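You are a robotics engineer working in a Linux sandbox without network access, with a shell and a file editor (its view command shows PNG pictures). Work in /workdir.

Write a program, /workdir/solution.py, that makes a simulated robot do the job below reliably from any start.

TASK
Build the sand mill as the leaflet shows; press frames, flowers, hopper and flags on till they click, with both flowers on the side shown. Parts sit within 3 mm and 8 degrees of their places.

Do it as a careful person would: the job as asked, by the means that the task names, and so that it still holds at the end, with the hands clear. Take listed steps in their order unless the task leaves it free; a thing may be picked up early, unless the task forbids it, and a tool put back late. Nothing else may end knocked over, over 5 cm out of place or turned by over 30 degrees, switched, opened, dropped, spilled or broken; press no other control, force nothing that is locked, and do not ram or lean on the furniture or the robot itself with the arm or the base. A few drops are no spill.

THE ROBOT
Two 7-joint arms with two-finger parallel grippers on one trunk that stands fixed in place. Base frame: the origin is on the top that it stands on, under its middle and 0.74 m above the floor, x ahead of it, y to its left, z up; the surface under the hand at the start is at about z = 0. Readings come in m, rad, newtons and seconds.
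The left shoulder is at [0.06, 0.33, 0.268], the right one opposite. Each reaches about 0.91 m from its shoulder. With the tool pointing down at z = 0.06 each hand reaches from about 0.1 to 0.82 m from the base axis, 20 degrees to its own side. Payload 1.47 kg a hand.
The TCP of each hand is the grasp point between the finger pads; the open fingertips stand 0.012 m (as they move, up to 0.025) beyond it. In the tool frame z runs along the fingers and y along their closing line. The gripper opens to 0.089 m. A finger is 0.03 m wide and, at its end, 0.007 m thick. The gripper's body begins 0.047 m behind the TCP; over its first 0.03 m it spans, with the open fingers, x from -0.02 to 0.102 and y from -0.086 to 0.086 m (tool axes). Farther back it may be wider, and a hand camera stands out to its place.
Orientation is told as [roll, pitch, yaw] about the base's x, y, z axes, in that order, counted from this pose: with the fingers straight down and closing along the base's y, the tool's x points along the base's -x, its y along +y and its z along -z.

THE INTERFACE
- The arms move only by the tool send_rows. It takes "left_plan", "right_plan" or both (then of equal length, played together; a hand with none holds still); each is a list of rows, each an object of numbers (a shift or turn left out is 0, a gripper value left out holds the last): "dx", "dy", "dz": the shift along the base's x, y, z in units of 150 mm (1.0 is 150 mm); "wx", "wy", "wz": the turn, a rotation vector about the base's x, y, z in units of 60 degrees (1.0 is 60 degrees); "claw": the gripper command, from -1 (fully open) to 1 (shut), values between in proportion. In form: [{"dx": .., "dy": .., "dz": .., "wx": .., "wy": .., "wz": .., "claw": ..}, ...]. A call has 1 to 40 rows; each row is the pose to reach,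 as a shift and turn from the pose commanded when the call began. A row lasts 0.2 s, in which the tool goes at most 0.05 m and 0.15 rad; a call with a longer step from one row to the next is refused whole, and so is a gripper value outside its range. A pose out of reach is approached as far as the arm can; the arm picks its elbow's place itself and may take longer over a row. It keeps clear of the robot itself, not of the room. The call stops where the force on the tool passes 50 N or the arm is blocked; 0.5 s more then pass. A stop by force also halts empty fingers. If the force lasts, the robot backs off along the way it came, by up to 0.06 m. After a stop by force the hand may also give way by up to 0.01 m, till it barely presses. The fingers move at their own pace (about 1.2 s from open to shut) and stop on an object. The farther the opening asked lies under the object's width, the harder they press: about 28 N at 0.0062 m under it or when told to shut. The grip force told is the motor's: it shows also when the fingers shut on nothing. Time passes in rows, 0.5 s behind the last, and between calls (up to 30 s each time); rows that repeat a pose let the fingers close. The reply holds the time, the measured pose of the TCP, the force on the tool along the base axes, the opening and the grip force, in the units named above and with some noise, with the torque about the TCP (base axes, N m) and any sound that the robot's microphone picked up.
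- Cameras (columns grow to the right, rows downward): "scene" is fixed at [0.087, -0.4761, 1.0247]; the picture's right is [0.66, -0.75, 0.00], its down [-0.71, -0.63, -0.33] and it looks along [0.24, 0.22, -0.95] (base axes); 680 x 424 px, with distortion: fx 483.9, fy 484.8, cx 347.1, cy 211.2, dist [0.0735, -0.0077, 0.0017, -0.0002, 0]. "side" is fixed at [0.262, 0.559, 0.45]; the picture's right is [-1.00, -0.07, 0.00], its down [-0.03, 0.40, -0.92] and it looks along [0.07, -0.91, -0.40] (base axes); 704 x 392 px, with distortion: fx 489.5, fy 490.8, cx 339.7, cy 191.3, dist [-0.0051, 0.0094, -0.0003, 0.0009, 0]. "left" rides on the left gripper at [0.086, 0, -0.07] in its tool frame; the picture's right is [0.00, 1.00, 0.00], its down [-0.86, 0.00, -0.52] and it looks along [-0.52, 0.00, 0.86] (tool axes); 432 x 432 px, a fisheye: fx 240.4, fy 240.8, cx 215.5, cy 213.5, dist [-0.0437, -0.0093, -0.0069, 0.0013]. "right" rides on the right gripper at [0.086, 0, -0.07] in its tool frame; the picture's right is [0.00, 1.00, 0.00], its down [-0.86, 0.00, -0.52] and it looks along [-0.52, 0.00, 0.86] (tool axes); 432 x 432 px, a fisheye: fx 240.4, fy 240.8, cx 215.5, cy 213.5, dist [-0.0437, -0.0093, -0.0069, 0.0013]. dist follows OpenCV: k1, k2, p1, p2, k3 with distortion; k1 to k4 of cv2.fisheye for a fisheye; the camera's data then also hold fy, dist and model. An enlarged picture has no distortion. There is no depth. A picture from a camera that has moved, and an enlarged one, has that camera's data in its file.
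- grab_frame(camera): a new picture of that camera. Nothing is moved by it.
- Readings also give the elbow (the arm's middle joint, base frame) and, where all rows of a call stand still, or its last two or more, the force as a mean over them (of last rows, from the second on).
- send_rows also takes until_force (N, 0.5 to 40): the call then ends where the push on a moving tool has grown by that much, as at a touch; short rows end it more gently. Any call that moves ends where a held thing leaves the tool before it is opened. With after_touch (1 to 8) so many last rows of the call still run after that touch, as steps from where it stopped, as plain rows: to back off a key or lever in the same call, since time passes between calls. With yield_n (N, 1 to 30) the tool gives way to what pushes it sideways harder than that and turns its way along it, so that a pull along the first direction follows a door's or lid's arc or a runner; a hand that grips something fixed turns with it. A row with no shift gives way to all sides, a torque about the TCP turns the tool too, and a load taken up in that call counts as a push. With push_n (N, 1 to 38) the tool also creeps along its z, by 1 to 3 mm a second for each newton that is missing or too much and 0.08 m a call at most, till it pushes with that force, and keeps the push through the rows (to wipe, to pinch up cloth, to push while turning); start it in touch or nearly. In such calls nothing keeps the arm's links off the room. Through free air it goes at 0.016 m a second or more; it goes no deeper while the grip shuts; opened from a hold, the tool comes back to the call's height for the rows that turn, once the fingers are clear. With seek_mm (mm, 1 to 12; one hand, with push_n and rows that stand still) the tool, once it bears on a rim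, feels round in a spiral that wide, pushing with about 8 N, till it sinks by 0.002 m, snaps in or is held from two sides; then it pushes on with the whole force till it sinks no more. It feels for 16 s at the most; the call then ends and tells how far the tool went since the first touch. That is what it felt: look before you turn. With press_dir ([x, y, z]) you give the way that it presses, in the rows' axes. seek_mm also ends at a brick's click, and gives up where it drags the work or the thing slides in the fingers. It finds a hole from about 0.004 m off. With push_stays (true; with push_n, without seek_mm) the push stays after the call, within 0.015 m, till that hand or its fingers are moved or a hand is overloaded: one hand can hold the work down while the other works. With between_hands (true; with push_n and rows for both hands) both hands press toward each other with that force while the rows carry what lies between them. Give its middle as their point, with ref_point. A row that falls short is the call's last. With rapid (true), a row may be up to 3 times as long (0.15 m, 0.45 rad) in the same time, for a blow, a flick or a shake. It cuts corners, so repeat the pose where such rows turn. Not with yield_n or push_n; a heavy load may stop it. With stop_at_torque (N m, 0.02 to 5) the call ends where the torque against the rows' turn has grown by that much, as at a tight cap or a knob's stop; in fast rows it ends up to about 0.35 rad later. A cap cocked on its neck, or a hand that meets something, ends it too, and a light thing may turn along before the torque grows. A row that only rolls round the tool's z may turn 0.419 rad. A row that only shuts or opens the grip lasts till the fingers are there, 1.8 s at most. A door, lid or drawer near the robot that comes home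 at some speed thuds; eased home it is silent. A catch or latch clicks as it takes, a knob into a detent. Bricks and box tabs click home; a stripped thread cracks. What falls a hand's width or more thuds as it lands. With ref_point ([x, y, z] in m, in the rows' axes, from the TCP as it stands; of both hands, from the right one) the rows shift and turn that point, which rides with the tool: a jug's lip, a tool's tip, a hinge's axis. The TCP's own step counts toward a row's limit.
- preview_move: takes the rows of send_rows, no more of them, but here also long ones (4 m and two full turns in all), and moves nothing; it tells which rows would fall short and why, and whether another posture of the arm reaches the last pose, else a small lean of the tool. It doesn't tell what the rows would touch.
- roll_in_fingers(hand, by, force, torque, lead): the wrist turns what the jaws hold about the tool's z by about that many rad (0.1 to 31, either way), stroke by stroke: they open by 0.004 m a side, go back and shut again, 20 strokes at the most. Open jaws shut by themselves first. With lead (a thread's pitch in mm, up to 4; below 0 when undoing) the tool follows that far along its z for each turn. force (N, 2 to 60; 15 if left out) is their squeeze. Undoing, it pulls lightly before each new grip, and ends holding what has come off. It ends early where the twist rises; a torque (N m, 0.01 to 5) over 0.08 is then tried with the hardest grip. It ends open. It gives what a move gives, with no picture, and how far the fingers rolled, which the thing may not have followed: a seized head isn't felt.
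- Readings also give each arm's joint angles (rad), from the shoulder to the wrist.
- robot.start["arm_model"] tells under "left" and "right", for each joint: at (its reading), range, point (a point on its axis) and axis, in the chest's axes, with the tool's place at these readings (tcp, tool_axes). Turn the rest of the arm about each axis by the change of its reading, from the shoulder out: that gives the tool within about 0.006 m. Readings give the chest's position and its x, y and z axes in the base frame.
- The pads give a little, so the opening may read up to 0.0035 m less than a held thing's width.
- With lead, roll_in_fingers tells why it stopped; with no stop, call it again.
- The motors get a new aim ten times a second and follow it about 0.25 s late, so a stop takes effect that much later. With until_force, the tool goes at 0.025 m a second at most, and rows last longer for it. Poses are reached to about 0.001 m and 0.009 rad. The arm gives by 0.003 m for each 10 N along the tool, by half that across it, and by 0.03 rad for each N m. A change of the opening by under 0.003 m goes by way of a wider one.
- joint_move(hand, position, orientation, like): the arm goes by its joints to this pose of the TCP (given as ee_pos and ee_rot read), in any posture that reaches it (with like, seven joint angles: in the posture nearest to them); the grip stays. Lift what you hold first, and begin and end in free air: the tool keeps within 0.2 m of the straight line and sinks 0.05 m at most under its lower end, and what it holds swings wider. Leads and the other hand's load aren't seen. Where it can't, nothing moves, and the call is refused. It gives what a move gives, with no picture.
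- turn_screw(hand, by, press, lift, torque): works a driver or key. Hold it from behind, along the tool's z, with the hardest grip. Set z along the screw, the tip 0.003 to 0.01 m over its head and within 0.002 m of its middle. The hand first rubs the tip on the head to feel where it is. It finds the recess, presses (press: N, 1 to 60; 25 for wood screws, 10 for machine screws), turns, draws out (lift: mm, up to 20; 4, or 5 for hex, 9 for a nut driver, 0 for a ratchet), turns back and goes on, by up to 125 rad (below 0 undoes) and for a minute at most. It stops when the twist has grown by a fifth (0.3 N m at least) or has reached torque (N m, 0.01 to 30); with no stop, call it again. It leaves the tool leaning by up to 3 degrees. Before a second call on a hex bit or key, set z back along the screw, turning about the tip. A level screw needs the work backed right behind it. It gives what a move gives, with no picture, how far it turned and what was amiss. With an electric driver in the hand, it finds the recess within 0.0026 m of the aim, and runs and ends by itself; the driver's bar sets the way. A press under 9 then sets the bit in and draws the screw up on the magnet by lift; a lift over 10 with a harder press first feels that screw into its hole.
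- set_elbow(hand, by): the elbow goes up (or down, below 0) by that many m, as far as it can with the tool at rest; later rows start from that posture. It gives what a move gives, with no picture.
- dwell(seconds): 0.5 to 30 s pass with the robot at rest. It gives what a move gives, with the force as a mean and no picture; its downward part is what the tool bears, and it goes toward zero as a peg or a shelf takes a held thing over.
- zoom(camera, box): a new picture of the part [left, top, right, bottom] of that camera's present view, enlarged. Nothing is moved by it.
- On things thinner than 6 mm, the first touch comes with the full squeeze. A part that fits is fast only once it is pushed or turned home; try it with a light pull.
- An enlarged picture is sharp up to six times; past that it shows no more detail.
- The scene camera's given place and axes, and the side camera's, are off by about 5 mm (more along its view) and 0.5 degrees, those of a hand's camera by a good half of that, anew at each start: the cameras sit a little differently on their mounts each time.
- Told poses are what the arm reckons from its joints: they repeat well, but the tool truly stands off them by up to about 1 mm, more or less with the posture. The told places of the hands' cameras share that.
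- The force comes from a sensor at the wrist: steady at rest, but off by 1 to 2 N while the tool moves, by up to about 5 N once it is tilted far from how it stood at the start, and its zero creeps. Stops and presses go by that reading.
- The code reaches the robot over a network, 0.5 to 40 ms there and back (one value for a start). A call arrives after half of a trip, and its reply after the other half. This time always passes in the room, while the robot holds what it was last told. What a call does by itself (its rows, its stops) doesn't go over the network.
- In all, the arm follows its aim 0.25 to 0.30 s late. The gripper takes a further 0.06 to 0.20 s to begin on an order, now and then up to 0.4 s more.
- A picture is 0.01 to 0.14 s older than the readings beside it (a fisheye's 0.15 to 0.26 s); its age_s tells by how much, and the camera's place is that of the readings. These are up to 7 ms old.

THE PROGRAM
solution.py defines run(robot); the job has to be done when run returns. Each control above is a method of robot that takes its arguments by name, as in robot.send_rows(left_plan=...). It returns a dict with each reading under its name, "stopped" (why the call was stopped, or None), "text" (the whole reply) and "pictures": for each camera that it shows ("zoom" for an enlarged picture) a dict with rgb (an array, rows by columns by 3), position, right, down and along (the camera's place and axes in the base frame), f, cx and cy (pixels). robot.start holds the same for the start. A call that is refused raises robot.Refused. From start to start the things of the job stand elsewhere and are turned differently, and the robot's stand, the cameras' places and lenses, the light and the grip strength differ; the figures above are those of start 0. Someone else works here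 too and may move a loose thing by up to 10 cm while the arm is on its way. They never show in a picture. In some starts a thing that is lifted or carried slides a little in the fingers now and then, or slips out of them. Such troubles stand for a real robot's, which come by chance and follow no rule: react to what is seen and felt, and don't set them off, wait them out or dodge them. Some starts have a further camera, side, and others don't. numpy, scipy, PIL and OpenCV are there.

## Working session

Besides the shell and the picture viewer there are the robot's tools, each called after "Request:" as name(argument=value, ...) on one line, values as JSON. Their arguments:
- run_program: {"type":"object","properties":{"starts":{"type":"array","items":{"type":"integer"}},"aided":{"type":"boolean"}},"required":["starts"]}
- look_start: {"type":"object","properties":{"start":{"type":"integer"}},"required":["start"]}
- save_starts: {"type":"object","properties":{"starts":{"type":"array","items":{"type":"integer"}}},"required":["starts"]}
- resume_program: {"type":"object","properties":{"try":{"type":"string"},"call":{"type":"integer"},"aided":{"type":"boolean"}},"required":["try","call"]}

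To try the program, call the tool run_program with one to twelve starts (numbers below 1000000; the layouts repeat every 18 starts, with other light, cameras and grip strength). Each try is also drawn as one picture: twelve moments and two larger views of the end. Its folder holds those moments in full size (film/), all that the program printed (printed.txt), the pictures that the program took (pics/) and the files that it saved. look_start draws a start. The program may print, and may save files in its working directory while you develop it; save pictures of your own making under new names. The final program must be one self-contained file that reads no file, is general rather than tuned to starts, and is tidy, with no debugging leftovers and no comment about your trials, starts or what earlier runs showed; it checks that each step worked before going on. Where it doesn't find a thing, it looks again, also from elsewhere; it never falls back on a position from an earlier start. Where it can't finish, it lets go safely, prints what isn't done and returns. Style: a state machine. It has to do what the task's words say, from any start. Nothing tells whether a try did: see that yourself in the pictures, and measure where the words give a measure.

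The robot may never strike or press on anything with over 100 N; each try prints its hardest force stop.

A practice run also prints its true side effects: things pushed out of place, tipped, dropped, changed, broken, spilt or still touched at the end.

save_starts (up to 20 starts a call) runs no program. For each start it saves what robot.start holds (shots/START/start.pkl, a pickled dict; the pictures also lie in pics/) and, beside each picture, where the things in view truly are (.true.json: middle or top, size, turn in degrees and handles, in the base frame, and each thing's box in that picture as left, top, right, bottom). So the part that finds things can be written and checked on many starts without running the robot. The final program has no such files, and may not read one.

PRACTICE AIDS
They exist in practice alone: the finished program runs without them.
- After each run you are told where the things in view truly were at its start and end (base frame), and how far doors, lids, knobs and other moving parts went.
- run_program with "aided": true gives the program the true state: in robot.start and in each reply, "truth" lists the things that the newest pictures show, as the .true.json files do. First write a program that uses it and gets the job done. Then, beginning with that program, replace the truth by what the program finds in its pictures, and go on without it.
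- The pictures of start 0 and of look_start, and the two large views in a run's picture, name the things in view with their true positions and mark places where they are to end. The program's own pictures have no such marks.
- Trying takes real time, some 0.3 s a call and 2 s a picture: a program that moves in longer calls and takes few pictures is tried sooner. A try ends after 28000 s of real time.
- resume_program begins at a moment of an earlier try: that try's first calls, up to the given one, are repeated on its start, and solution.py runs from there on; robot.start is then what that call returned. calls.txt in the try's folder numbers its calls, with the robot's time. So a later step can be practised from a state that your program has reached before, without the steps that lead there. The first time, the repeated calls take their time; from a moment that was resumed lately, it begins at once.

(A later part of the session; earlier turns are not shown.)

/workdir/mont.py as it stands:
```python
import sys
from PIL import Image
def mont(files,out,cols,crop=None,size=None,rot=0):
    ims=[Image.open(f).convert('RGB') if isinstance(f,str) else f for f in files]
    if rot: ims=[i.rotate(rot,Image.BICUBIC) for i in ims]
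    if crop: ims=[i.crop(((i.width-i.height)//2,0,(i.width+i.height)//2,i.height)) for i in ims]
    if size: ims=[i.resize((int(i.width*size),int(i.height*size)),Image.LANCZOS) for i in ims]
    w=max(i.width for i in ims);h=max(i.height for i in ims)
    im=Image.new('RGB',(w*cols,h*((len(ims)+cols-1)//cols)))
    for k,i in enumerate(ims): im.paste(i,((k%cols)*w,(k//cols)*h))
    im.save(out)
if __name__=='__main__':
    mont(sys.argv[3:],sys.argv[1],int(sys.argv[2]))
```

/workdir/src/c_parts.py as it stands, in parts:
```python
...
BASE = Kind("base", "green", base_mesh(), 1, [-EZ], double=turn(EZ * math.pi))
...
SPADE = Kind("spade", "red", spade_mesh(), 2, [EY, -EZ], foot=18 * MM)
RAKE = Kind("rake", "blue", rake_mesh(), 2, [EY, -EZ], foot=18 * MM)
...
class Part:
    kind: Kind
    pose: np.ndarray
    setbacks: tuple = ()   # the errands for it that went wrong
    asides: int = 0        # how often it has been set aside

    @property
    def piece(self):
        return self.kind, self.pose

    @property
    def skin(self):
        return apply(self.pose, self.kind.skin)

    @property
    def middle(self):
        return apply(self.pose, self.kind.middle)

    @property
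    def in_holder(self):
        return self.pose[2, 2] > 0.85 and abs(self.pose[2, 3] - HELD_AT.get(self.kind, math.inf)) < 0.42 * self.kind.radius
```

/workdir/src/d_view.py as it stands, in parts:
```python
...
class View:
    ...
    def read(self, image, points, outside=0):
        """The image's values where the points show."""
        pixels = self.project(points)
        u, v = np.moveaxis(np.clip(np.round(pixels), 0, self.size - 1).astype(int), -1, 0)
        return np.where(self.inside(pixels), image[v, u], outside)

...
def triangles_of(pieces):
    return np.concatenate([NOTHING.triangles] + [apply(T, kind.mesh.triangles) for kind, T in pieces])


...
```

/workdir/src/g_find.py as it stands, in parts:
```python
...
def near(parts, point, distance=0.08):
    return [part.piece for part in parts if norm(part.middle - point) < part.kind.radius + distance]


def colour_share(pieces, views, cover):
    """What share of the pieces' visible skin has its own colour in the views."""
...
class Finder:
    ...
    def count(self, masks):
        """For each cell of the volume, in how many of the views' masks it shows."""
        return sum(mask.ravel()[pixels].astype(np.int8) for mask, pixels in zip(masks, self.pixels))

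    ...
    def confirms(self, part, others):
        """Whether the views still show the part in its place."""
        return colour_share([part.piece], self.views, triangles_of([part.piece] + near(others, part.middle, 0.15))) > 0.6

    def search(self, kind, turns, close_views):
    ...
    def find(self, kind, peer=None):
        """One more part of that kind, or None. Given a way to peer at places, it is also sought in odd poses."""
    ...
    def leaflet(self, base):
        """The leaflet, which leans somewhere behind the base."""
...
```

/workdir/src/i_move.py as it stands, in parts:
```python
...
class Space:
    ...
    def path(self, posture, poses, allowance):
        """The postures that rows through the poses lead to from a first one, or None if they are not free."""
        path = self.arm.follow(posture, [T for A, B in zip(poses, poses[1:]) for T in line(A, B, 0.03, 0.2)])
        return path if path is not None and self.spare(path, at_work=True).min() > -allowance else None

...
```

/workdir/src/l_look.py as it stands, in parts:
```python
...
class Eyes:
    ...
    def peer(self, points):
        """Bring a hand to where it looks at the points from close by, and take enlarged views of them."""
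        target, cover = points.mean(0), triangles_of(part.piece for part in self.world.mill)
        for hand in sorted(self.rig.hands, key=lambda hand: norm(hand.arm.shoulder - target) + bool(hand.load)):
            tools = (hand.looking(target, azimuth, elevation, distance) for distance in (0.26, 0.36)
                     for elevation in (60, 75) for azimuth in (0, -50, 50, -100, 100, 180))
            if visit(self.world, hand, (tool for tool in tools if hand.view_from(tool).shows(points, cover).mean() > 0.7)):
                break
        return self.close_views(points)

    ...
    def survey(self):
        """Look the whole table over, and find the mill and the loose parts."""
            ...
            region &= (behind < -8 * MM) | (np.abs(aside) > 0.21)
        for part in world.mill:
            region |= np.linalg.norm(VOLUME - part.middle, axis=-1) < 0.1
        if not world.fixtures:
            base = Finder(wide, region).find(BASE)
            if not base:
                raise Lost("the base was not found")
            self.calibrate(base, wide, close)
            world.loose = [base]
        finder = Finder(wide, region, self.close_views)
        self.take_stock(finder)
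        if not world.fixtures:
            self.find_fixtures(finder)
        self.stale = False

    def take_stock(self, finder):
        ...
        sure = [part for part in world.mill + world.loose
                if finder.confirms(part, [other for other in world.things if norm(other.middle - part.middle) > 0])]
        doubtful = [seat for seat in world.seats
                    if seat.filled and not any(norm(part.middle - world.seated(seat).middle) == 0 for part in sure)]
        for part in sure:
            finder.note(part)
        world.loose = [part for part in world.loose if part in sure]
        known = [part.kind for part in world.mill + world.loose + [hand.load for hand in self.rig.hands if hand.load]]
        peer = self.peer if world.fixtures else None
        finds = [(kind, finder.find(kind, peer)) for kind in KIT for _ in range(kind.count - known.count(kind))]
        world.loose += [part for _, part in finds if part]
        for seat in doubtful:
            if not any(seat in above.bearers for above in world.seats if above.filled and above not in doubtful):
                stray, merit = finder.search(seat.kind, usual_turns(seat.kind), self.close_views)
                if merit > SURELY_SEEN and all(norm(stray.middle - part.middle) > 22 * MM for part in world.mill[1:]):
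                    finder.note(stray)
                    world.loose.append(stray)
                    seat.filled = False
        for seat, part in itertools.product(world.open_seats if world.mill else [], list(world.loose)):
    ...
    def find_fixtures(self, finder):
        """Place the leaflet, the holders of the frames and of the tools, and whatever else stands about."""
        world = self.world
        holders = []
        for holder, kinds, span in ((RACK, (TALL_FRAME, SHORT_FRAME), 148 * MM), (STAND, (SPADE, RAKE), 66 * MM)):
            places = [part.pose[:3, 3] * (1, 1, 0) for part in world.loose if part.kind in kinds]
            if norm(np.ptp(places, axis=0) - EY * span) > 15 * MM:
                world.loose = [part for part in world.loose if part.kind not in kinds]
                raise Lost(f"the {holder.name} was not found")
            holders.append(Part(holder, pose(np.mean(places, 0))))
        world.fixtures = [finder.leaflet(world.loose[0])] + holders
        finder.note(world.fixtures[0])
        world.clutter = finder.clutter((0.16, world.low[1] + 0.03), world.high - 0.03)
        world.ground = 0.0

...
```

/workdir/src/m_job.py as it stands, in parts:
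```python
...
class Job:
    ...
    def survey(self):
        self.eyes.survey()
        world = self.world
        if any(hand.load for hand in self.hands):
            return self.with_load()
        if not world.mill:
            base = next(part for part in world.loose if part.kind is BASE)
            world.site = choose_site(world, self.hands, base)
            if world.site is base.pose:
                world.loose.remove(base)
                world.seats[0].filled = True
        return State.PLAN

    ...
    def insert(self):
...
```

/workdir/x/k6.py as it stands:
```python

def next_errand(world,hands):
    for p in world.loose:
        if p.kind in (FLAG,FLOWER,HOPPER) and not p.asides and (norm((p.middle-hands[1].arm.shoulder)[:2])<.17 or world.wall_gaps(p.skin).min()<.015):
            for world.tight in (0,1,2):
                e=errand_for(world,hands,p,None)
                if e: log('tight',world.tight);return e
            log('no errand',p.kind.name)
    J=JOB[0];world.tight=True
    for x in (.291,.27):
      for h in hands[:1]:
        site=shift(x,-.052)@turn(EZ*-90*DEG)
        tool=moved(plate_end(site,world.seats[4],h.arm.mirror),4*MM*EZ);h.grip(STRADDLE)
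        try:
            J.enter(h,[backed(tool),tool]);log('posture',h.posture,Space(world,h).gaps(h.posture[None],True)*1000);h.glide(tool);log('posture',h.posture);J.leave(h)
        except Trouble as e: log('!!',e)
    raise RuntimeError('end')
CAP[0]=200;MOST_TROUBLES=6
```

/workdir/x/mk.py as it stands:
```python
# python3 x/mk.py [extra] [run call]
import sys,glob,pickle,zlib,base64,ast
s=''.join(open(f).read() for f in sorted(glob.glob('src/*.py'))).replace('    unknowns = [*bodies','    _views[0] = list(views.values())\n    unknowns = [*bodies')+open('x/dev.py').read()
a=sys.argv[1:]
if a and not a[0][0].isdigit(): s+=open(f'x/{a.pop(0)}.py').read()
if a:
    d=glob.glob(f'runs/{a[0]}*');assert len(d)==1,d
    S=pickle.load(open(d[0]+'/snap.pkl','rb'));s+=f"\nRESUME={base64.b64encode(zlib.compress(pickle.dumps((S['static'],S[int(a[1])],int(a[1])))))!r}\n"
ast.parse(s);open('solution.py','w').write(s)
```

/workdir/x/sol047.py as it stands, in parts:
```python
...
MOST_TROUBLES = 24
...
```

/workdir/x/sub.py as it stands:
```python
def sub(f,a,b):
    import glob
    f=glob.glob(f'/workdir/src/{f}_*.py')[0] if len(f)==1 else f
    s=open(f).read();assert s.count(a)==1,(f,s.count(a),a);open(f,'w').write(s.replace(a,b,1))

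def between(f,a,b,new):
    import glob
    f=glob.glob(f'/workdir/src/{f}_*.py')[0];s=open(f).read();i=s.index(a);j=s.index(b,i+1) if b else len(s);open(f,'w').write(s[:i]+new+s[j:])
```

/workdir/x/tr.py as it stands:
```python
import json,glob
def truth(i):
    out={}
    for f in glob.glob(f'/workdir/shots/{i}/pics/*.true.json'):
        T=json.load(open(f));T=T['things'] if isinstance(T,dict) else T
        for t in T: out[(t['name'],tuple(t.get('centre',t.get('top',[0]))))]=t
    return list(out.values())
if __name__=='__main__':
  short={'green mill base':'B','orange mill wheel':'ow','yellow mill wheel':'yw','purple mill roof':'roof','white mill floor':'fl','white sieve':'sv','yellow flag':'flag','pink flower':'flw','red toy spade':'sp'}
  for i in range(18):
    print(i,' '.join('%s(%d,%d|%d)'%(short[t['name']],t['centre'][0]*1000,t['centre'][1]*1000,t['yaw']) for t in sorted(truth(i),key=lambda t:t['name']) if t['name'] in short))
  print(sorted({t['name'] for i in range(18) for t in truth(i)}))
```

```bash
cd /workdir; cat > /tmp/e.py <<'E'
import sys;sys.path.insert(0,'x')
from sub import *
sub('g','''        return colour_share([part.piece], self.views, triangles_of([part.piece] + near(others, part.middle, 0.15))) > 0.6
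''','''        cover = triangles_of([part.piece] + near(others, part.middle, 0.15))
        return colour_share([part.piece], self.views, cover) > (0.3 if part.kind in (RAKE, SPADE) else 0.6)
''')
sub('l','for distance in (0.26, 0.36)\n','for distance in (0.26, 0.36, 0.48)\n')
sub('l','            world.loose = [base]\n','            world.loose = [base] + [part for part in world.loose if part.kind is not BASE]\n')
sub('l','''        peer = self.peer if world.fixtures else None
        finds = [(kind, finder.find(kind, peer)) for kind in KIT for _ in range(kind.count - known.count(kind))]
''','''        finds = [(kind, not world.fixtures and finder.find(kind) or finder.find(kind, self.peer))
                 for kind in KIT for _ in range(kind.count - known.count(kind))]
''')
sub('l','finder.leaflet(world.loose[0])','finder.leaflet(world.base)')
sub('m','''            base = next(part for part in world.loose if part.kind is BASE)
''','''            base = world.base
''')
sub('h','''    @property
    def open_seats(self):''','''    @property
    def base(self):
        return next(part for part in self.things if part.kind is BASE)

    @property
    def open_seats(self):''')
E
python3 /tmp/e.py; OMP_NUM_THREADS=1 timeout 500 python3 x/fs.py 047_start113 047_start125 047_start110 2>&1 | cut -c1-330
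```

```text
   rake [  4.1 -14.    0. ] (397.9 -390.6 4.2 | -5.3 0.0 109.8) [[(4, 0.51, 915), (5, 0.59, 1020), (5, 0.6, 1008), (114, 0.32, 1053)], [(5, 0.55, 987)], (0.62, 0.52)]
   flag [-1.  -3.9 -1.5] (178.5 -256.2 5.6 | 91.7 25.1 -39.8) [[(92, 0.78, 691), (93, 0.71, 697), (91, 0.68, 726), (88, 0.65, 715), (91, 0.66, 690), (91, 0.76, 693), (91, 0.7, 717), (91, 0.65, 718), (91, 0.66, 689)], [(93, 0.78, 693), (91, 0.76, 694)], (0.95, 0.92)]
047_start113 base 1.6 roof 0.9 floo 1.2 yell 2.9 oran 2.6 blue 0.9 blue 1.9 teal 1.9 teal 0.9 siev 1.1 flow 1.7 flow 1.8 spad 2.1 rake 14.6 flag 4.3 flag 1.6 25s
   blue frame [ 0.4  2.7 -0.6] (346.2 245.6 16.1 | 4.3 -1.0 -1.2) [[(4, 0.66, 1474), (1, 0.64, 1474), (2, 0.64, 1479), (81, 0.31, 1434)], [(4, 0.65, 1475)], (0.84, 0.83)]
047_start125 base 0.2 roof 0.4 floo 0.2 yell 1.4 oran 0.9 blue 2.8 blue 1.1 teal 1.2 teal 0.8 siev 0.6 flow 1.0 flow 1.4 spad 1.1 rake 1.8 flag 1.8 flag 0.6 19s
047_start110 base 0.5 roof 1.3 floo 0.4 yell 1.3 oran 2.2 blue 0.8 blue 1.5 teal 1.2 teal 1.3 siev 1.2 flow 2.6 flow 1.7 spad 2.1 rake 2.8 flag 2.3 flag 1.8 20s
```

```bash
cd /workdir; python3 - <<'E'
s=open('x/k6.py').read()
s=s[:s.index("    J=JOB[0];world.tight=True")]+"    raise RuntimeError('end')\nCAP[0]=220;MOST_TROUBLES=7\n"
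open('x/k6.py','w').write(s)
E
python3 x/mk.py k6
```

```text
(no output)
```

Request:
run_program(starts=[110,118], aided=true)

```text
start 110: the program ran to its end; ended at 385 s after 220 calls; force stops 0; side effects: none; picture: runs/049_start110/film.png
truly, at the start (base frame, m): green mill base middle [0.257, 0.012, 0.014], turned 3.0 degrees; white mill floor middle [0.108, -0.07, 0.008], turned -113.0 degrees; purple mill roof middle [0.308, -0.175, 0.008], turned -117.0 degrees; yellow mill wheel middle [0.215, 0.161, 0.031], turned 160.0 degrees; orange mill wheel middle [0.195, 0.294, 0.023], turned 180.0 degrees; red toy spade middle [0.34, -0.312, 0.053], turned -90.0 degrees; blue toy rake middle [0.34, -0.378, 0.048], turned -90.0 degrees; white sieve middle [0.401, -0.039, 0.014], turned -159.0 degrees; tall blue frame middle [0.345, 0.29, 0.055], turned -90.0 degrees; short teal frame middle [0.345, 0.24, 0.046], turned -90.0 degrees; tall blue frame middle [0.345, 0.19, 0.055], turned -90.0 degrees; short teal frame middle [0.345, 0.14, 0.046], turned -90.0 degrees; pink flower middle [0.22, -0.312, 0.03], turned -90.0 degrees; yellow flag middle [0.157, -0.413, 0.004], turned -8.0 degrees; pink flower middle [0.29, -0.362, 0.03], turned -78.0 degrees; yellow flag middle [0.487, -0.331, 0.004], turned 18.0 degrees
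truly, at the end (base frame, m): green mill base middle [0.257, 0.012, 0.014], turned 3.0 degrees; white mill floor middle [0.108, -0.07, 0.008], turned -113.0 degrees; purple mill roof middle [0.308, -0.175, 0.008], turned -117.0 degrees; yellow mill wheel middle [0.215, 0.161, 0.031], turned 160.0 degrees; orange mill wheel middle [0.195, 0.294, 0.023], turned 180.0 degrees; red toy spade middle [0.34, -0.312, 0.053], turned -90.0 degrees; blue toy rake middle [0.34, -0.378, 0.048], turned -90.0 degrees; white sieve middle [0.401, -0.039, 0.014], turned -159.0 degrees; tall blue frame middle [0.345, 0.29, 0.055], turned -90.0 degrees; short teal frame middle [0.345, 0.24, 0.046], turned -90.0 degrees; tall blue frame middle [0.345, 0.19, 0.055], turned -90.0 degrees; short teal frame middle [0.345, 0.14, 0.046], turned -90.0 degrees; pink flower middle [0.261, -0.128, 0.008], turned -180.0 degrees; yellow flag middle [0.162, -0.406, 0.004], turned -63.0 degrees; pink flower middle [0.29, -0.362, 0.03], turned -78.0 degrees; yellow flag middle [0.487, -0.331, 0.004], turned 18.0 degrees
PICK_UP: the fingers did not close on the flag
PICK_UP: the flag is not where it was expected
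PICK_UP: the left hand was stopped: stopped in row 5 (left hand): the held thing left the tool; the commanded pose is now the measured one
PICK_UP: the fingers did not close on the flag
PICK_UP: the flag is not where it was expected
EXC **arguments)["pictures"]
               ~~~~~~~~~^^^^^^^^^^^^^^^^^^^^^^^^^^^^^^^^^^^^^^^^
  File "solution.py", line 2829, in _logged
    if CAP[0]<0 or _time.process_time()>CAP[1]: raise RuntimeError('CAP')
                                                ^^^^^^^^^^^^^^^^^^^^^^^^^
RuntimeError: CAP

start 118: the program ran to its end; ended at 230 s after 130 calls; force stops 0; side effects: none; picture: runs/049_start118/film.png
truly, at the start (base frame, m): green mill base middle [0.168, 0.019, 0.014], turned -3.0 degrees; white mill floor middle [0.095, -0.129, 0.008], turned 95.0 degrees; purple mill roof middle [0.316, -0.105, 0.008], turned 117.0 degrees; yellow mill wheel middle [0.197, 0.138, 0.031], turned 179.0 degrees; orange mill wheel middle [0.175, 0.32, 0.023], turned 175.0 degrees; red toy spade middle [0.29, -0.312, 0.053], turned -90.0 degrees; blue toy rake middle [0.29, -0.378, 0.048], turned -90.0 degrees; white sieve middle [0.306, 0.006, 0.014], turned -138.0 degrees; tall blue frame middle [0.295, 0.29, 0.055], turned -90.0 degrees; short teal frame middle [0.295, 0.24, 0.046], turned -90.0 degrees; tall blue frame middle [0.295, 0.19, 0.055], turned -90.0 degrees; short teal frame middle [0.295, 0.14, 0.046], turned -90.0 degrees; pink flower middle [0.195, -0.319, 0.03], turned -92.0 degrees; yellow flag middle [0.355, -0.452, 0.004], turned -85.0 degrees; pink flower middle [0.17, -0.378, 0.03], turned -90.0 degrees; yellow flag middle [0.09, -0.201, 0.013], turned -135.0 degrees
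truly, at the end (base frame, m): green mill base middle [0.168, 0.019, 0.014], turned -3.0 degrees; white mill floor middle [0.095, -0.129, 0.008], turned 95.0 degrees; purple mill roof middle [0.316, -0.105, 0.008], turned 117.0 degrees; yellow mill wheel middle [0.197, 0.138, 0.031], turned 179.0 degrees; orange mill wheel middle [0.175, 0.32, 0.023], turned 175.0 degrees; red toy spade middle [0.29, -0.312, 0.053], turned -90.0 degrees; blue toy rake middle [0.29, -0.378, 0.048], turned -90.0 degrees; white sieve middle [0.306, 0.006, 0.014], turned -138.0 degrees; tall blue frame middle [0.295, 0.29, 0.055], turned -90.0 degrees; short teal frame middle [0.295, 0.24, 0.046], turned -90.0 degrees; tall blue frame middle [0.295, 0.19, 0.055], turned -90.0 degrees; short teal frame middle [0.295, 0.14, 0.046], turned -90.0 degrees; pink flower middle [0.199, -0.13, 0.008], turned 178.0 degrees; yellow flag middle [0.355, -0.452, 0.004], turned -85.0 degrees; pink flower middle [0.201, -0.211, 0.008], turned -135.0 degrees; yellow flag middle [0.09, -0.201, 0.013], turned -135.0 degrees
PUT_DOWN: no room to work for the left hand
PUT_DOWN: no room to work for the left hand
PUT_DOWN: no room to work for the left hand
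PUT_DOWN: no room to work for the left hand
PUT_DOWN: no room to work for the left hand
PUT_DOWN: no room to work for the left hand
PUT_DOWN: no room to work for the left hand
Not done: the base is not in its place
Not done: the blue frame is not in its place
Not done: the blue frame is not in its place
Not done: the yellow wheel is not in its place
Not done: the floor is not in its place
Not done: the teal frame is not in its place
Not done: the teal frame is not in its place
Not done: the orange wheel is not in its place
Not done: the roof is not in its place
Not done: the flower is not in its place
Not done: the flower is not in its place
Not done: the hopper is not in its place
Not done: the rake is not in its place
Not done: the spade is not in its place
Not done: the flag is not in its place
Not done: the flag is not in its place
Not done: the sieve is not in its place
```

```bash
cd /workdir; grep -v "FIND\|grab_frame" runs/049_start110/out.txt | sed -n '14,200p' | grep -v "joint_move" | cut -c1-175 | head -90; echo; grep -v "FIND\|grab_frame" runs/049_start118/out.txt | sed -n '14,200p' | grep -v "^   #" | cut -c1-175 | head -32
```

```text
  CAM left (0.4 3.9 1.5 | -0.1 0.1 0.1)
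  CAM right (3.6 0.0 -7.4 | 0.1 0.0 0.2)
== 62 PLAN clicks 0
tight 0
== 62 PICK_UP clicks 0 hopper left seat None  (173.7 -237.2 -0.1 | -0.0 -0.0 3.5) lean 0 cost 0.4
   #63 t=74.2 cpu 4.2 send_rows  left (301.8 110.8 372.6 | -0.0 13.0 -70.1) F[0.1, 0.1, 0.4] w74.0/0
  fit1 hopper s 0.79 c 0.99 n 399 v1 (172.9 -236.3 -0.2 | 0.0 -0.0 3.6) moved [-0.8 1.0 -0.2 | 0.0 -0.0 0.1]
   #68 t=84.3 cpu 0.2 send_rows  left (172.7 -236.2 89.9 | 0.0 0.2 -146.3) F[0.0, 0.0, 0.0] w74.0/0
   #69 t=87.7 cpu 0.0 send_rows until_force=4 left (172.8 -236.2 50.3 | 0.1 0.1 -146.3) F[0.2, 0.1, -0.1] w74.0/0
   #70 t=89.9 cpu 0.0 send_rows  left (172.9 -236.2 50.2 | 0.1 0.1 -146.3) F[-0.3, 0.1, 0.5] w57.6/28
   #71 t=91.7 cpu 0.0 send_rows  left (172.6 -236.4 75.2 | 0.1 0.1 -146.3) F[-0.3, -0.1, 0.0] w57.6/27
   #72 t=92.8 cpu 0.0 send_rows  left (172.6 -236.3 117.6 | 0.1 0.1 -146.3) F[-0.2, 0.0, -0.1] w57.6/27
== 72 PUT_DOWN clicks 0
   #74 t=109.6 cpu 0.0 send_rows until_force=3 left (180.0 -168.2 50.2 | 0.1 0.1 123.8) F[-0.5, 0.4, 2.6] w57.6/27
   #75 t=111.0 cpu 0.0 send_rows  left (179.9 -168.2 49.3 | 0.1 0.1 123.8) F[-0.3, -0.1, 0.1] w74.0/0
   #76 t=112.2 cpu 0.0 send_rows  left (179.9 -168.3 59.1 | 0.1 0.1 123.8) F[-0.1, -0.2, -0.2] w74.0/0
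   #77 t=114.0 cpu 0.0 send_rows  left (180.0 -167.9 109.5 | 0.1 0.1 123.8) F[0.0, -0.1, 0.3] w74.0/0
  fit2 hopper s 0.78 c 0.99 n 396 v1 (180.2 -167.9 -0.2 | 0.0 -0.0 -86.1) moved [0.3 0.2 -0.2 | -0.0 -0.0 0.2]
== 79 PLAN clicks 0
tight 0
== 79 PICK_UP clicks 0 flower left seat None  (219.9 -312.7 21.9 | -0.0 0.0 29.8) lean 0 cost 0.2
   #80 t=117.2 cpu 0.8 send_rows  left (179.8 -167.9 109.3 | 0.0 0.1 123.8) F[-0.1, -0.1, 0.4] w52.8/0
  fit3 flower s 0.84 c 0.98 n 216 v1 (219.8 -311.9 22.0 | -0.0 0.0 30.0) moved [-0.1 0.8 -0.0 | -0.0 -0.0 0.2]
   #84 t=122.0 cpu 0.2 send_rows  left (220.0 -312.2 89.5 | -0.2 0.1 -150.0) F[0.0, -0.2, 0.4] w52.8/0
   #85 t=125.4 cpu 0.0 send_rows until_force=4 left (219.7 -311.5 49.8 | -0.2 0.1 -150.0) F[-0.3, 0.0, 0.2] w52.8/0
   #86 t=126.9 cpu 0.0 send_rows  left (219.6 -311.6 49.9 | -0.2 0.1 -150.0) F[-0.2, 0.1, 0.4] w36.4/28
   #87 t=128.5 cpu 0.0 send_rows  left (219.5 -312.2 74.7 | -0.2 0.1 -150.0) F[-0.1, -0.2, 0.2] w36.4/28
   #88 t=129.5 cpu 0.0 send_rows  left (219.6 -311.5 102.8 | -0.2 0.1 -150.0) F[-0.2, -0.4, 0.3] w36.4/28
== 88 PUT_DOWN clicks 0
   #90 t=146.2 cpu 0.0 send_rows until_force=3 left (260.6 -127.8 27.8 | -0.2 0.2 120.2) F[-0.1, -0.6, 0.5] w36.4/27 stopped in row 23 (left hand): the force on the tool chang
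   #91 t=147.6 cpu 0.0 send_rows  left (260.6 -127.8 27.7 | -0.2 0.2 120.2) F[0.0, -0.5, 0.1] w52.0/0
   #92 t=148.8 cpu 0.0 send_rows  left (260.7 -127.8 37.8 | -0.2 0.2 120.2) F[0.0, -0.2, 0.1] w52.0/0
   #93 t=150.3 cpu 0.0 send_rows  left (260.0 -128.0 88.0 | -0.2 0.2 120.2) F[0.0, -0.3, 0.3] w52.0/0
  fit4 flower s 0.82 c 0.98 n 315 v2 (260.8 -127.4 -0.1 | -0.0 -0.0 -59.9) moved [0.5 0.7 -0.1 | -0.0 0.0 -0.1]
== 96 PLAN clicks 0
tight 1
== 96 PICK_UP clicks 0 flag left seat None  (171.6 -442.1 5.8 | -125.7 87.1 -24.1) lean 45 cost 6.7
   #97 t=156.7 cpu 3.9 send_rows  left (260.1 -128.0 87.7 | -0.2 0.2 120.2) F[0.2, 0.1, 0.2] w39.2/0
  fit5 flag s 0.84 c 0.95 n 120 v1 (172.8 -441.8 6.2 | 175.8 88.6 -82.6) moved [1.3 0.3 0.4 | -0.3 2.4 0.0]
   #102 t=163.3 cpu 0.3 send_rows  left (192.4 -394.3 57.8 | -1.9 45.8 45.3) F[-0.2, -0.1, 0.8] w39.2/0
   #103 t=166.7 cpu 0.0 send_rows until_force=4 left (173.6 -416.3 30.3 | -1.9 45.8 45.3) F[-0.3, -0.2, 1.1] w39.2/0
   #104 t=168.5 cpu 0.0 send_rows  left (174.3 -417.7 35.6 | -2.3 46.1 45.0) F[-0.3, 0.0, 6.6] w0.0/22
   #105 t=170.5 cpu 0.0 send_rows  left (174.3 -417.7 36.0 | -2.3 46.1 45.0) F[-0.1, -0.5, 1.0] w38.8/0
!! PICK_UP: the fingers did not close on the flag
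== 105 RECOVER clicks 0
   #106 t=172.3 cpu 0.0 send_rows  left (201.5 -384.1 70.9 | -1.9 45.7 45.3) F[-0.1, -0.5, 1.0] w38.8/0
== 106 PLAN clicks 0
tight 1
== 106 PICK_UP clicks 0 flag left seat None  (172.8 -441.8 6.2 | 175.8 88.6 -82.6) lean 45 cost 8.0
   #107 t=176.8 cpu 3.6 send_rows  left (201.6 -384.5 71.1 | -1.9 45.7 45.3) F[-0.2, 0.0, 0.4] w38.8/0
  fit6 flag s 0.16 c 0.50 n 137 v1 (173.8 -441.2 5.0 | 107.7 -84.9 172.5) moved [0.9 0.6 -1.2 | -33.2 171.8 -4.7]
!! PICK_UP: the flag is not where it was expected
== 110 RECOVER clicks 0
   #111 t=180.3 cpu 0.7 send_rows  left (202.7 -383.8 72.1 | -1.9 45.7 45.3) F[-0.4, 0.1, 0.9] w38.8/0
== 111 SURVEY clicks 0
== 148 PLAN clicks 0
tight 1
== 148 PICK_UP clicks 0 flag left seat None  (164.3 -442.2 5.8 | -101.8 80.6 -24.7) lean 31 cost 5.4
   #149 t=246.4 cpu 6.0 send_rows  left (254.2 63.1 372.5 | 0.2 13.0 -20.0) F[0.4, 0.3, 0.2] w38.8/0
  fit7 flag s 0.85 c 0.98 n 138 v1 (165.1 -442.0 5.8 | -111.5 85.4 -34.4) moved [0.8 0.2 0.1 | 0.6 2.5 -0.1]
   #155 t=261.7 cpu 0.4 send_rows  left (188.6 -401.1 64.7 | -1.3 31.2 36.4) F[0.1, 0.0, 0.5] w38.8/0
   #156 t=265.1 cpu 0.0 send_rows until_force=4 left (171.5 -413.6 30.6 | -1.2 31.2 36.4) F[0.1, 0.0, 0.7] w38.8/0
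   #157 t=266.9 cpu 0.0 send_rows  left (171.6 -414.0 32.1 | -1.3 31.3 36.6) F[-0.6, -0.4, 3.3] w7.2/28
   #158 t=268.4 cpu 0.0 send_rows  left (172.4 -413.8 48.2 | -1.2 31.2 36.5) F[0.6, 0.0, 0.7] w0.0/23 stopped in row 5 (left hand): the held thing left the tool; the commanded
!! PICK_UP: the left hand was stopped: stopped in row 5 (left hand): the held thing left the tool; the commanded pose is now the measured one
== 158 RECOVER clicks 0
   #159 t=270.0 cpu 0.0 send_rows  left (172.6 -414.2 49.5 | -1.4 31.3 36.4) F[0.5, -0.3, 0.7] w38.8/0
   #160 t=271.8 cpu 0.0 send_rows  left (172.4 -413.3 106.5 | -1.3 31.2 36.4) F[-0.2, 0.1, 0.1] w38.8/0
== 160 SURVEY clicks 0
== 195 PLAN clicks 0
tight 1
== 195 PICK_UP clicks 0 flag left seat None  (154.2 -441.0 5.8 | -99.9 79.3 -33.9) lean 31 cost 5.8
   #196 t=335.7 cpu 5.4 send_rows  left (259.4 -5.2 372.0 | 0.1 13.1 29.9) F[0.0, -0.4, 0.1] w38.8/0
  fit8 flag s 0.85 c 0.97 n 134 v1 (155.4 -440.6 6.7 | -107.8 84.4 -41.7) moved [1.2 0.5 0.9 | 2.3 4.8 0.0]
   #202 t=353.8 cpu 0.4 send_rows  left (185.5 -404.6 65.8 | -1.6 31.2 25.1) F[0.5, -0.5, 0.6] w38.8/0
   #203 t=357.1 cpu 0.0 send_rows until_force=4 left (167.2 -414.4 31.4 | -1.6 31.2 25.1) F[0.3, -0.2, 0.8] w38.8/0
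   #204 t=358.9 cpu 0.0 send_rows  left (168.1 -415.9 36.6 | -2.0 31.3 25.0) F[0.6, -0.6, 6.4] w0.0/23
   #205 t=361.1 cpu 0.0 send_rows  left (168.0 -415.9 36.8 | -2.0 31.3 25.0) F[0.4, -0.5, 0.9] w38.8/0
!! PICK_UP: the fingers did not close on the flag
== 205 RECOVER clicks 0
   #206 t=362.9 cpu 0.0 send_rows  left (193.3 -399.8 80.9 | -1.1 31.4 25.4) F[0.3, -0.5, 0.7] w38.8/0
== 206 PLAN clicks 0
tight 1
== 206 PICK_UP clicks 0 flag left seat None  (155.4 -440.6 6.7 | -107.8 84.4 -41.7) lean 46 cost 6.7
   #207 t=367.7 cpu 3.8 send_rows  left (194.1 -399.6 81.2 | -1.1 31.5 25.4) F[0.5, -0.6, 0.8] w38.8/0
  fit9 flag s 0.26 c 0.68 n 176 v1 (151.2 -438.2 7.9 | 94.7 -30.6 145.9) moved [-4.3 2.3 1.2 | 57.7 112.0 -10.6]
!! PICK_UP: the flag is not where it was expected
== 210 RECOVER clicks 0
   #211 t=371.6 cpu 0.6 send_rows  left (202.5 -387.9 72.0 | -1.1 46.5 40.0) F[0.5, -0.7, 0.7] w38.8/0
== 211 SURVEY clicks 0

  CAM left (4.4 -4.5 1.9 | -0.3 0.1 -0.1)
  CAM right (3.0 -0.9 -5.1 | -0.2 -0.8 0.2)
== 66 PLAN clicks 0
tight 0
== 66 PICK_UP clicks 0 flower left seat None  (194.2 -319.9 22.0 | 0.0 -0.0 27.9) lean 19 cost 0.6
  fit1 flower s 0.61 c 0.94 n 326 v2 (196.5 -319.2 21.9 | 0.0 -0.0 28.1) moved [2.3 0.7 -0.1 | 0.0 -0.0 0.2]
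== 79 PUT_DOWN clicks 0
  fit2 flower s 0.79 c 0.80 n 212 v2 (200.0 -130.8 -0.2 | 0.0 -0.0 -61.9) moved [0.1 -1.0 -0.2 | -0.0 -0.0 -0.1]
== 87 PLAN clicks 0
tight 1
== 87 PICK_UP clicks 0 flower right seat None  (168.9 -379.3 22.0 | 0.0 0.0 29.7) lean 30 cost 5.0
  fit3 flower s 0.83 c 0.99 n 144 v2 (169.8 -378.6 22.1 | -0.0 -0.0 29.9) moved [0.9 0.7 0.1 | -0.0 -0.0 0.3]
== 98 PUT_DOWN clicks 0
   REFUSED joint_move joint_move was refused: it found no way there; nothing moved
   REFUSED joint_move joint_move was refused: it found no way there; nothing moved
  fit4 flower s 0.83 c 0.91 n 278 v2 (200.7 -210.5 0.1 | -0.0 -0.0 -15.4) moved [0.8 -0.6 0.1 | -0.0 -0.0 -0.3]
== 109 PLAN clicks 0
tight 1
== 109 PICK_UP clicks 0 flag left seat None  (107.9 -227.8 5.7 | 91.8 -35.9 -135.2) lean 45 cost 4.8
  fit5 flag s 0.71 c 0.82 n 346 v2 (108.1 -229.1 5.6 | 91.8 -34.1 -134.8) moved [-0.3 -1.8 0.0 | -2.3 2.2 0.4]
== 122 PUT_DOWN clicks 0
!! PUT_DOWN: no room to work for the left hand
== 122 RECOVER clicks 0
== 122 PUT_DOWN clicks 0
!! PUT_DOWN: no room to work for the left hand
== 122 RECOVER clicks 0
== 122 PUT_DOWN clicks 0
!! PUT_DOWN: no room to work for the left hand
== 122 RECOVER clicks 0
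== 122 PUT_DOWN clicks 0
!! PUT_DOWN: no room to work for the left hand
== 122 RECOVER clicks 0
```

```bash
cd /workdir; cat x/t8.py x/why.py; grep -A30 "== 98 PUT" runs/049_start118/out.txt | cut -c1-175; python3 mont.py m0.png 2 runs/049_start110/fit00{5,6,7,8}.jpg runs/049_start118/fit005.jpg
```

```text
exec(open('x/ld.py').read())
def best(J,part,G,n=5,most=65,cap=250):
    J.world.tight=2;P=Planner(J.world,J.hands,part);lift=P.lift();out=[];F=[t for g in G for t in g.twins(part) if lean(part.pose@t.tool)<most*DEG and P.fits(part.pose@t.tool,t,lift)]
    print(part.kind.name,P3(part.pose),'fitting',len(F),'lift',lift,'wall',J.world.low,J.world.high)
    for t in F[::max(1,len(F)//cap)]:
        T=part.pose@t.tool
        for h in J.hands:
            S=P.spaces[h];S.tool=h.tool_balls(t.opening);poses=[backed(T),T,moved(T,lift)]
            for q in S.arm.postures(poses[1]):
                g=S.spare(q[None],True)[0]
                if g>-.03:
                    ps=[S.arm.follow(q,line(T,B,.03,.2)) for B in poses[::2]]
                    out.append((g,h.name,P3(T@TOOL_DOWN),'w%.0f'%(t.width*1000),q.round(2).tolist(),[p is not None and {k:v[0] for k,v in why(S,p,True).items() if v[0]<3} for p in [q[None]]+ps]))
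    for hn in('left','right'):
        for o in sorted([o for o in out if o[1]==hn],key=lambda o:-o[0])[:n]: print('  ',*o[1:])
if __name__=='__main__':
  run,call,name=sys.argv[1:4];J=load(run,[c for c in states(run,'PLAN') if c<=int(call)][-1]);k=_KINDS[name]
  for p in J.world.loose:
    if p.kind is k: best(J,p,GRASPS[k]+ODD_GRASPS[k])
def why(S,Q,w=False): return dict(zip("wall upwall ground things avoid self1 self2 joints ahead".split(),[(int(g*1000),) for g in S.gaps(Q,w).min(0)]))
def explain(S,poses):
    Q=S.arm.postures(poses[0])
    if not Q: print('   no IK')
    for q in Q:
        p=S.arm.follow(q,[T for A,B in zip(poses,poses[1:]) for T in line(A,B,.03,.2)])
        print('   ',q,'nofollow'*(p is None),{k:v for k,v in why(S,q[None] if p is None else p,True).items() if v[0]<5})
== 98 PUT_DOWN clicks 0
   REFUSED joint_move joint_move was refused: it found no way there; nothing moved
   #99 t=143.9 cpu 9.8 joint_move  right (193.2 -309.5 132.1 | 29.2 3.1 102.7) F[0.1, -0.1, 0.2] w36.5/28 q[0.06 -0.63 0.18 2.86 0.03 1.41 1.52] dq 0.02
   #100 t=146.0 cpu 0.0 joint_move  right (193.4 -232.0 160.5 | 5.0 -30.9 175.4) F[0.2, 0.5, 0.2] w36.5/28 q[0.13 -0.56 0.26 2.73 0.25 1.50 0.28] dq 0.01
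   REFUSED joint_move joint_move was refused: it found no way there; nothing moved
   #101 t=148.4 cpu 0.0 joint_move  right (205.7 -218.1 118.7 | -30.5 -0.9 -98.2) F[0.1, 0.3, 0.1] w36.5/27 q[0.25 -0.44 0.12 2.79 0.29 1.29 -1.23] dq 0.00
   #102 t=150.8 cpu 0.0 joint_move  right (210.6 -213.1 75.0 | -0.1 29.9 -15.1) F[0.2, 0.5, 0.6] w36.5/28 q[0.38 -0.32 -0.04 2.86 0.32 1.06 -2.75] dq 0.01
   #103 t=156.3 cpu 0.0 send_rows until_force=3 right (210.2 -213.0 30.1 | -0.1 29.9 -15.2) F[0.5, 0.3, 0.9] w36.5/28 stopped in row 23 (right hand): the force on the tool cha
   #104 t=157.4 cpu 0.0 send_rows  right (210.2 -213.0 30.0 | -0.1 29.9 -15.2) F[0.3, 0.4, 0.4] w44.5/0
   #105 t=158.5 cpu 0.0 send_rows  right (215.2 -213.9 38.6 | -0.1 29.9 -15.2) F[-0.3, 0.2, 0.0] w44.5/0
   #106 t=160.1 cpu 0.0 send_rows  right (239.7 -221.1 82.3 | -0.1 29.8 -15.2) F[0.0, 0.6, 0.3] w44.5/0
  fit4 flower s 0.83 c 0.91 n 278 v2 (200.7 -210.5 0.1 | -0.0 -0.0 -15.4) moved [0.8 -0.6 0.1 | -0.0 -0.0 -0.3]
== 109 PLAN clicks 0
tight 1
== 109 PICK_UP clicks 0 flag left seat None  (107.9 -227.8 5.7 | 91.8 -35.9 -135.2) lean 45 cost 4.8
   #110 t=169.0 cpu 6.1 send_rows  left (288.1 202.2 285.2 | 0.2 -19.0 -80.0) F[-0.1, 0.3, -0.2] w88.7/0
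   #111 t=172.0 cpu 0.3 joint_move  right (344.4 -239.1 251.3 | -24.0 5.3 -139.6) F[0.1, 0.1, 0.5] w44.5/0 q[-0.44 -0.51 0.38 2.42 0.53 1.49 -0.97] dq 0.02
   #112 t=173.7 cpu 0.0 joint_move  right (366.5 -243.2 318.2 | -18.5 -11.5 164.6) F[0.1, -0.1, 0.3] w44.5/0 q[-0.82 -0.64 0.59 2.24 0.65 1.69 -0.06] dq 0.02
   #113 t=175.5 cpu 0.0 joint_move  right (387.3 -236.2 350.4 | 0.1 -18.7 105.2) F[0.0, 0.3, 0.2] w44.5/0 q[-1.12 -0.72 0.77 2.07 0.73 1.84 0.89] dq 0.06
   #114 t=181.1 cpu 0.1 joint_move  left (113.8 -174.3 64.6 | -2.0 45.0 44.4) F[0.3, 0.3, -0.4] w88.7/0 q[1.23 0.31 0.06 2.29 1.48 0.64 -2.37] dq 0.06
  fit5 flag s 0.71 c 0.82 n 346 v2 (108.1 -229.1 5.6 | 91.8 -34.1 -134.8) moved [-0.3 -1.8 0.0 | -2.3 2.2 0.4]
   #118 t=183.8 cpu 0.7 send_rows  left (101.7 -188.8 54.0 | -2.0 39.0 45.2) F[0.2, 0.5, -0.4] w88.7/0
   #119 t=187.1 cpu 0.0 send_rows until_force=4 left (83.8 -207.8 21.7 | -2.0 39.0 45.1) F[0.3, 0.7, -0.2] w88.7/0
   #120 t=188.6 cpu 0.0 send_rows  left (84.2 -207.7 22.9 | -1.9 38.9 45.1) F[0.1, 0.6, 0.0] w80.8/27
   #121 t=190.2 cpu 0.0 send_rows  left (84.4 -207.7 47.3 | -1.9 38.9 45.1) F[0.2, 0.5, -0.6] w80.8/27
   #122 t=191.1 cpu 0.0 send_rows  left (83.9 -207.4 82.7 | -1.9 38.9 45.1) F[0.2, 0.5, -0.5] w80.8/27
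== 122 PUT_DOWN clicks 0
!! PUT_DOWN: no room to work for the left hand
== 122 RECOVER clicks 0
== 122 PUT_DOWN clicks 0
!! PUT_DOWN: no room to work for the left hand
```

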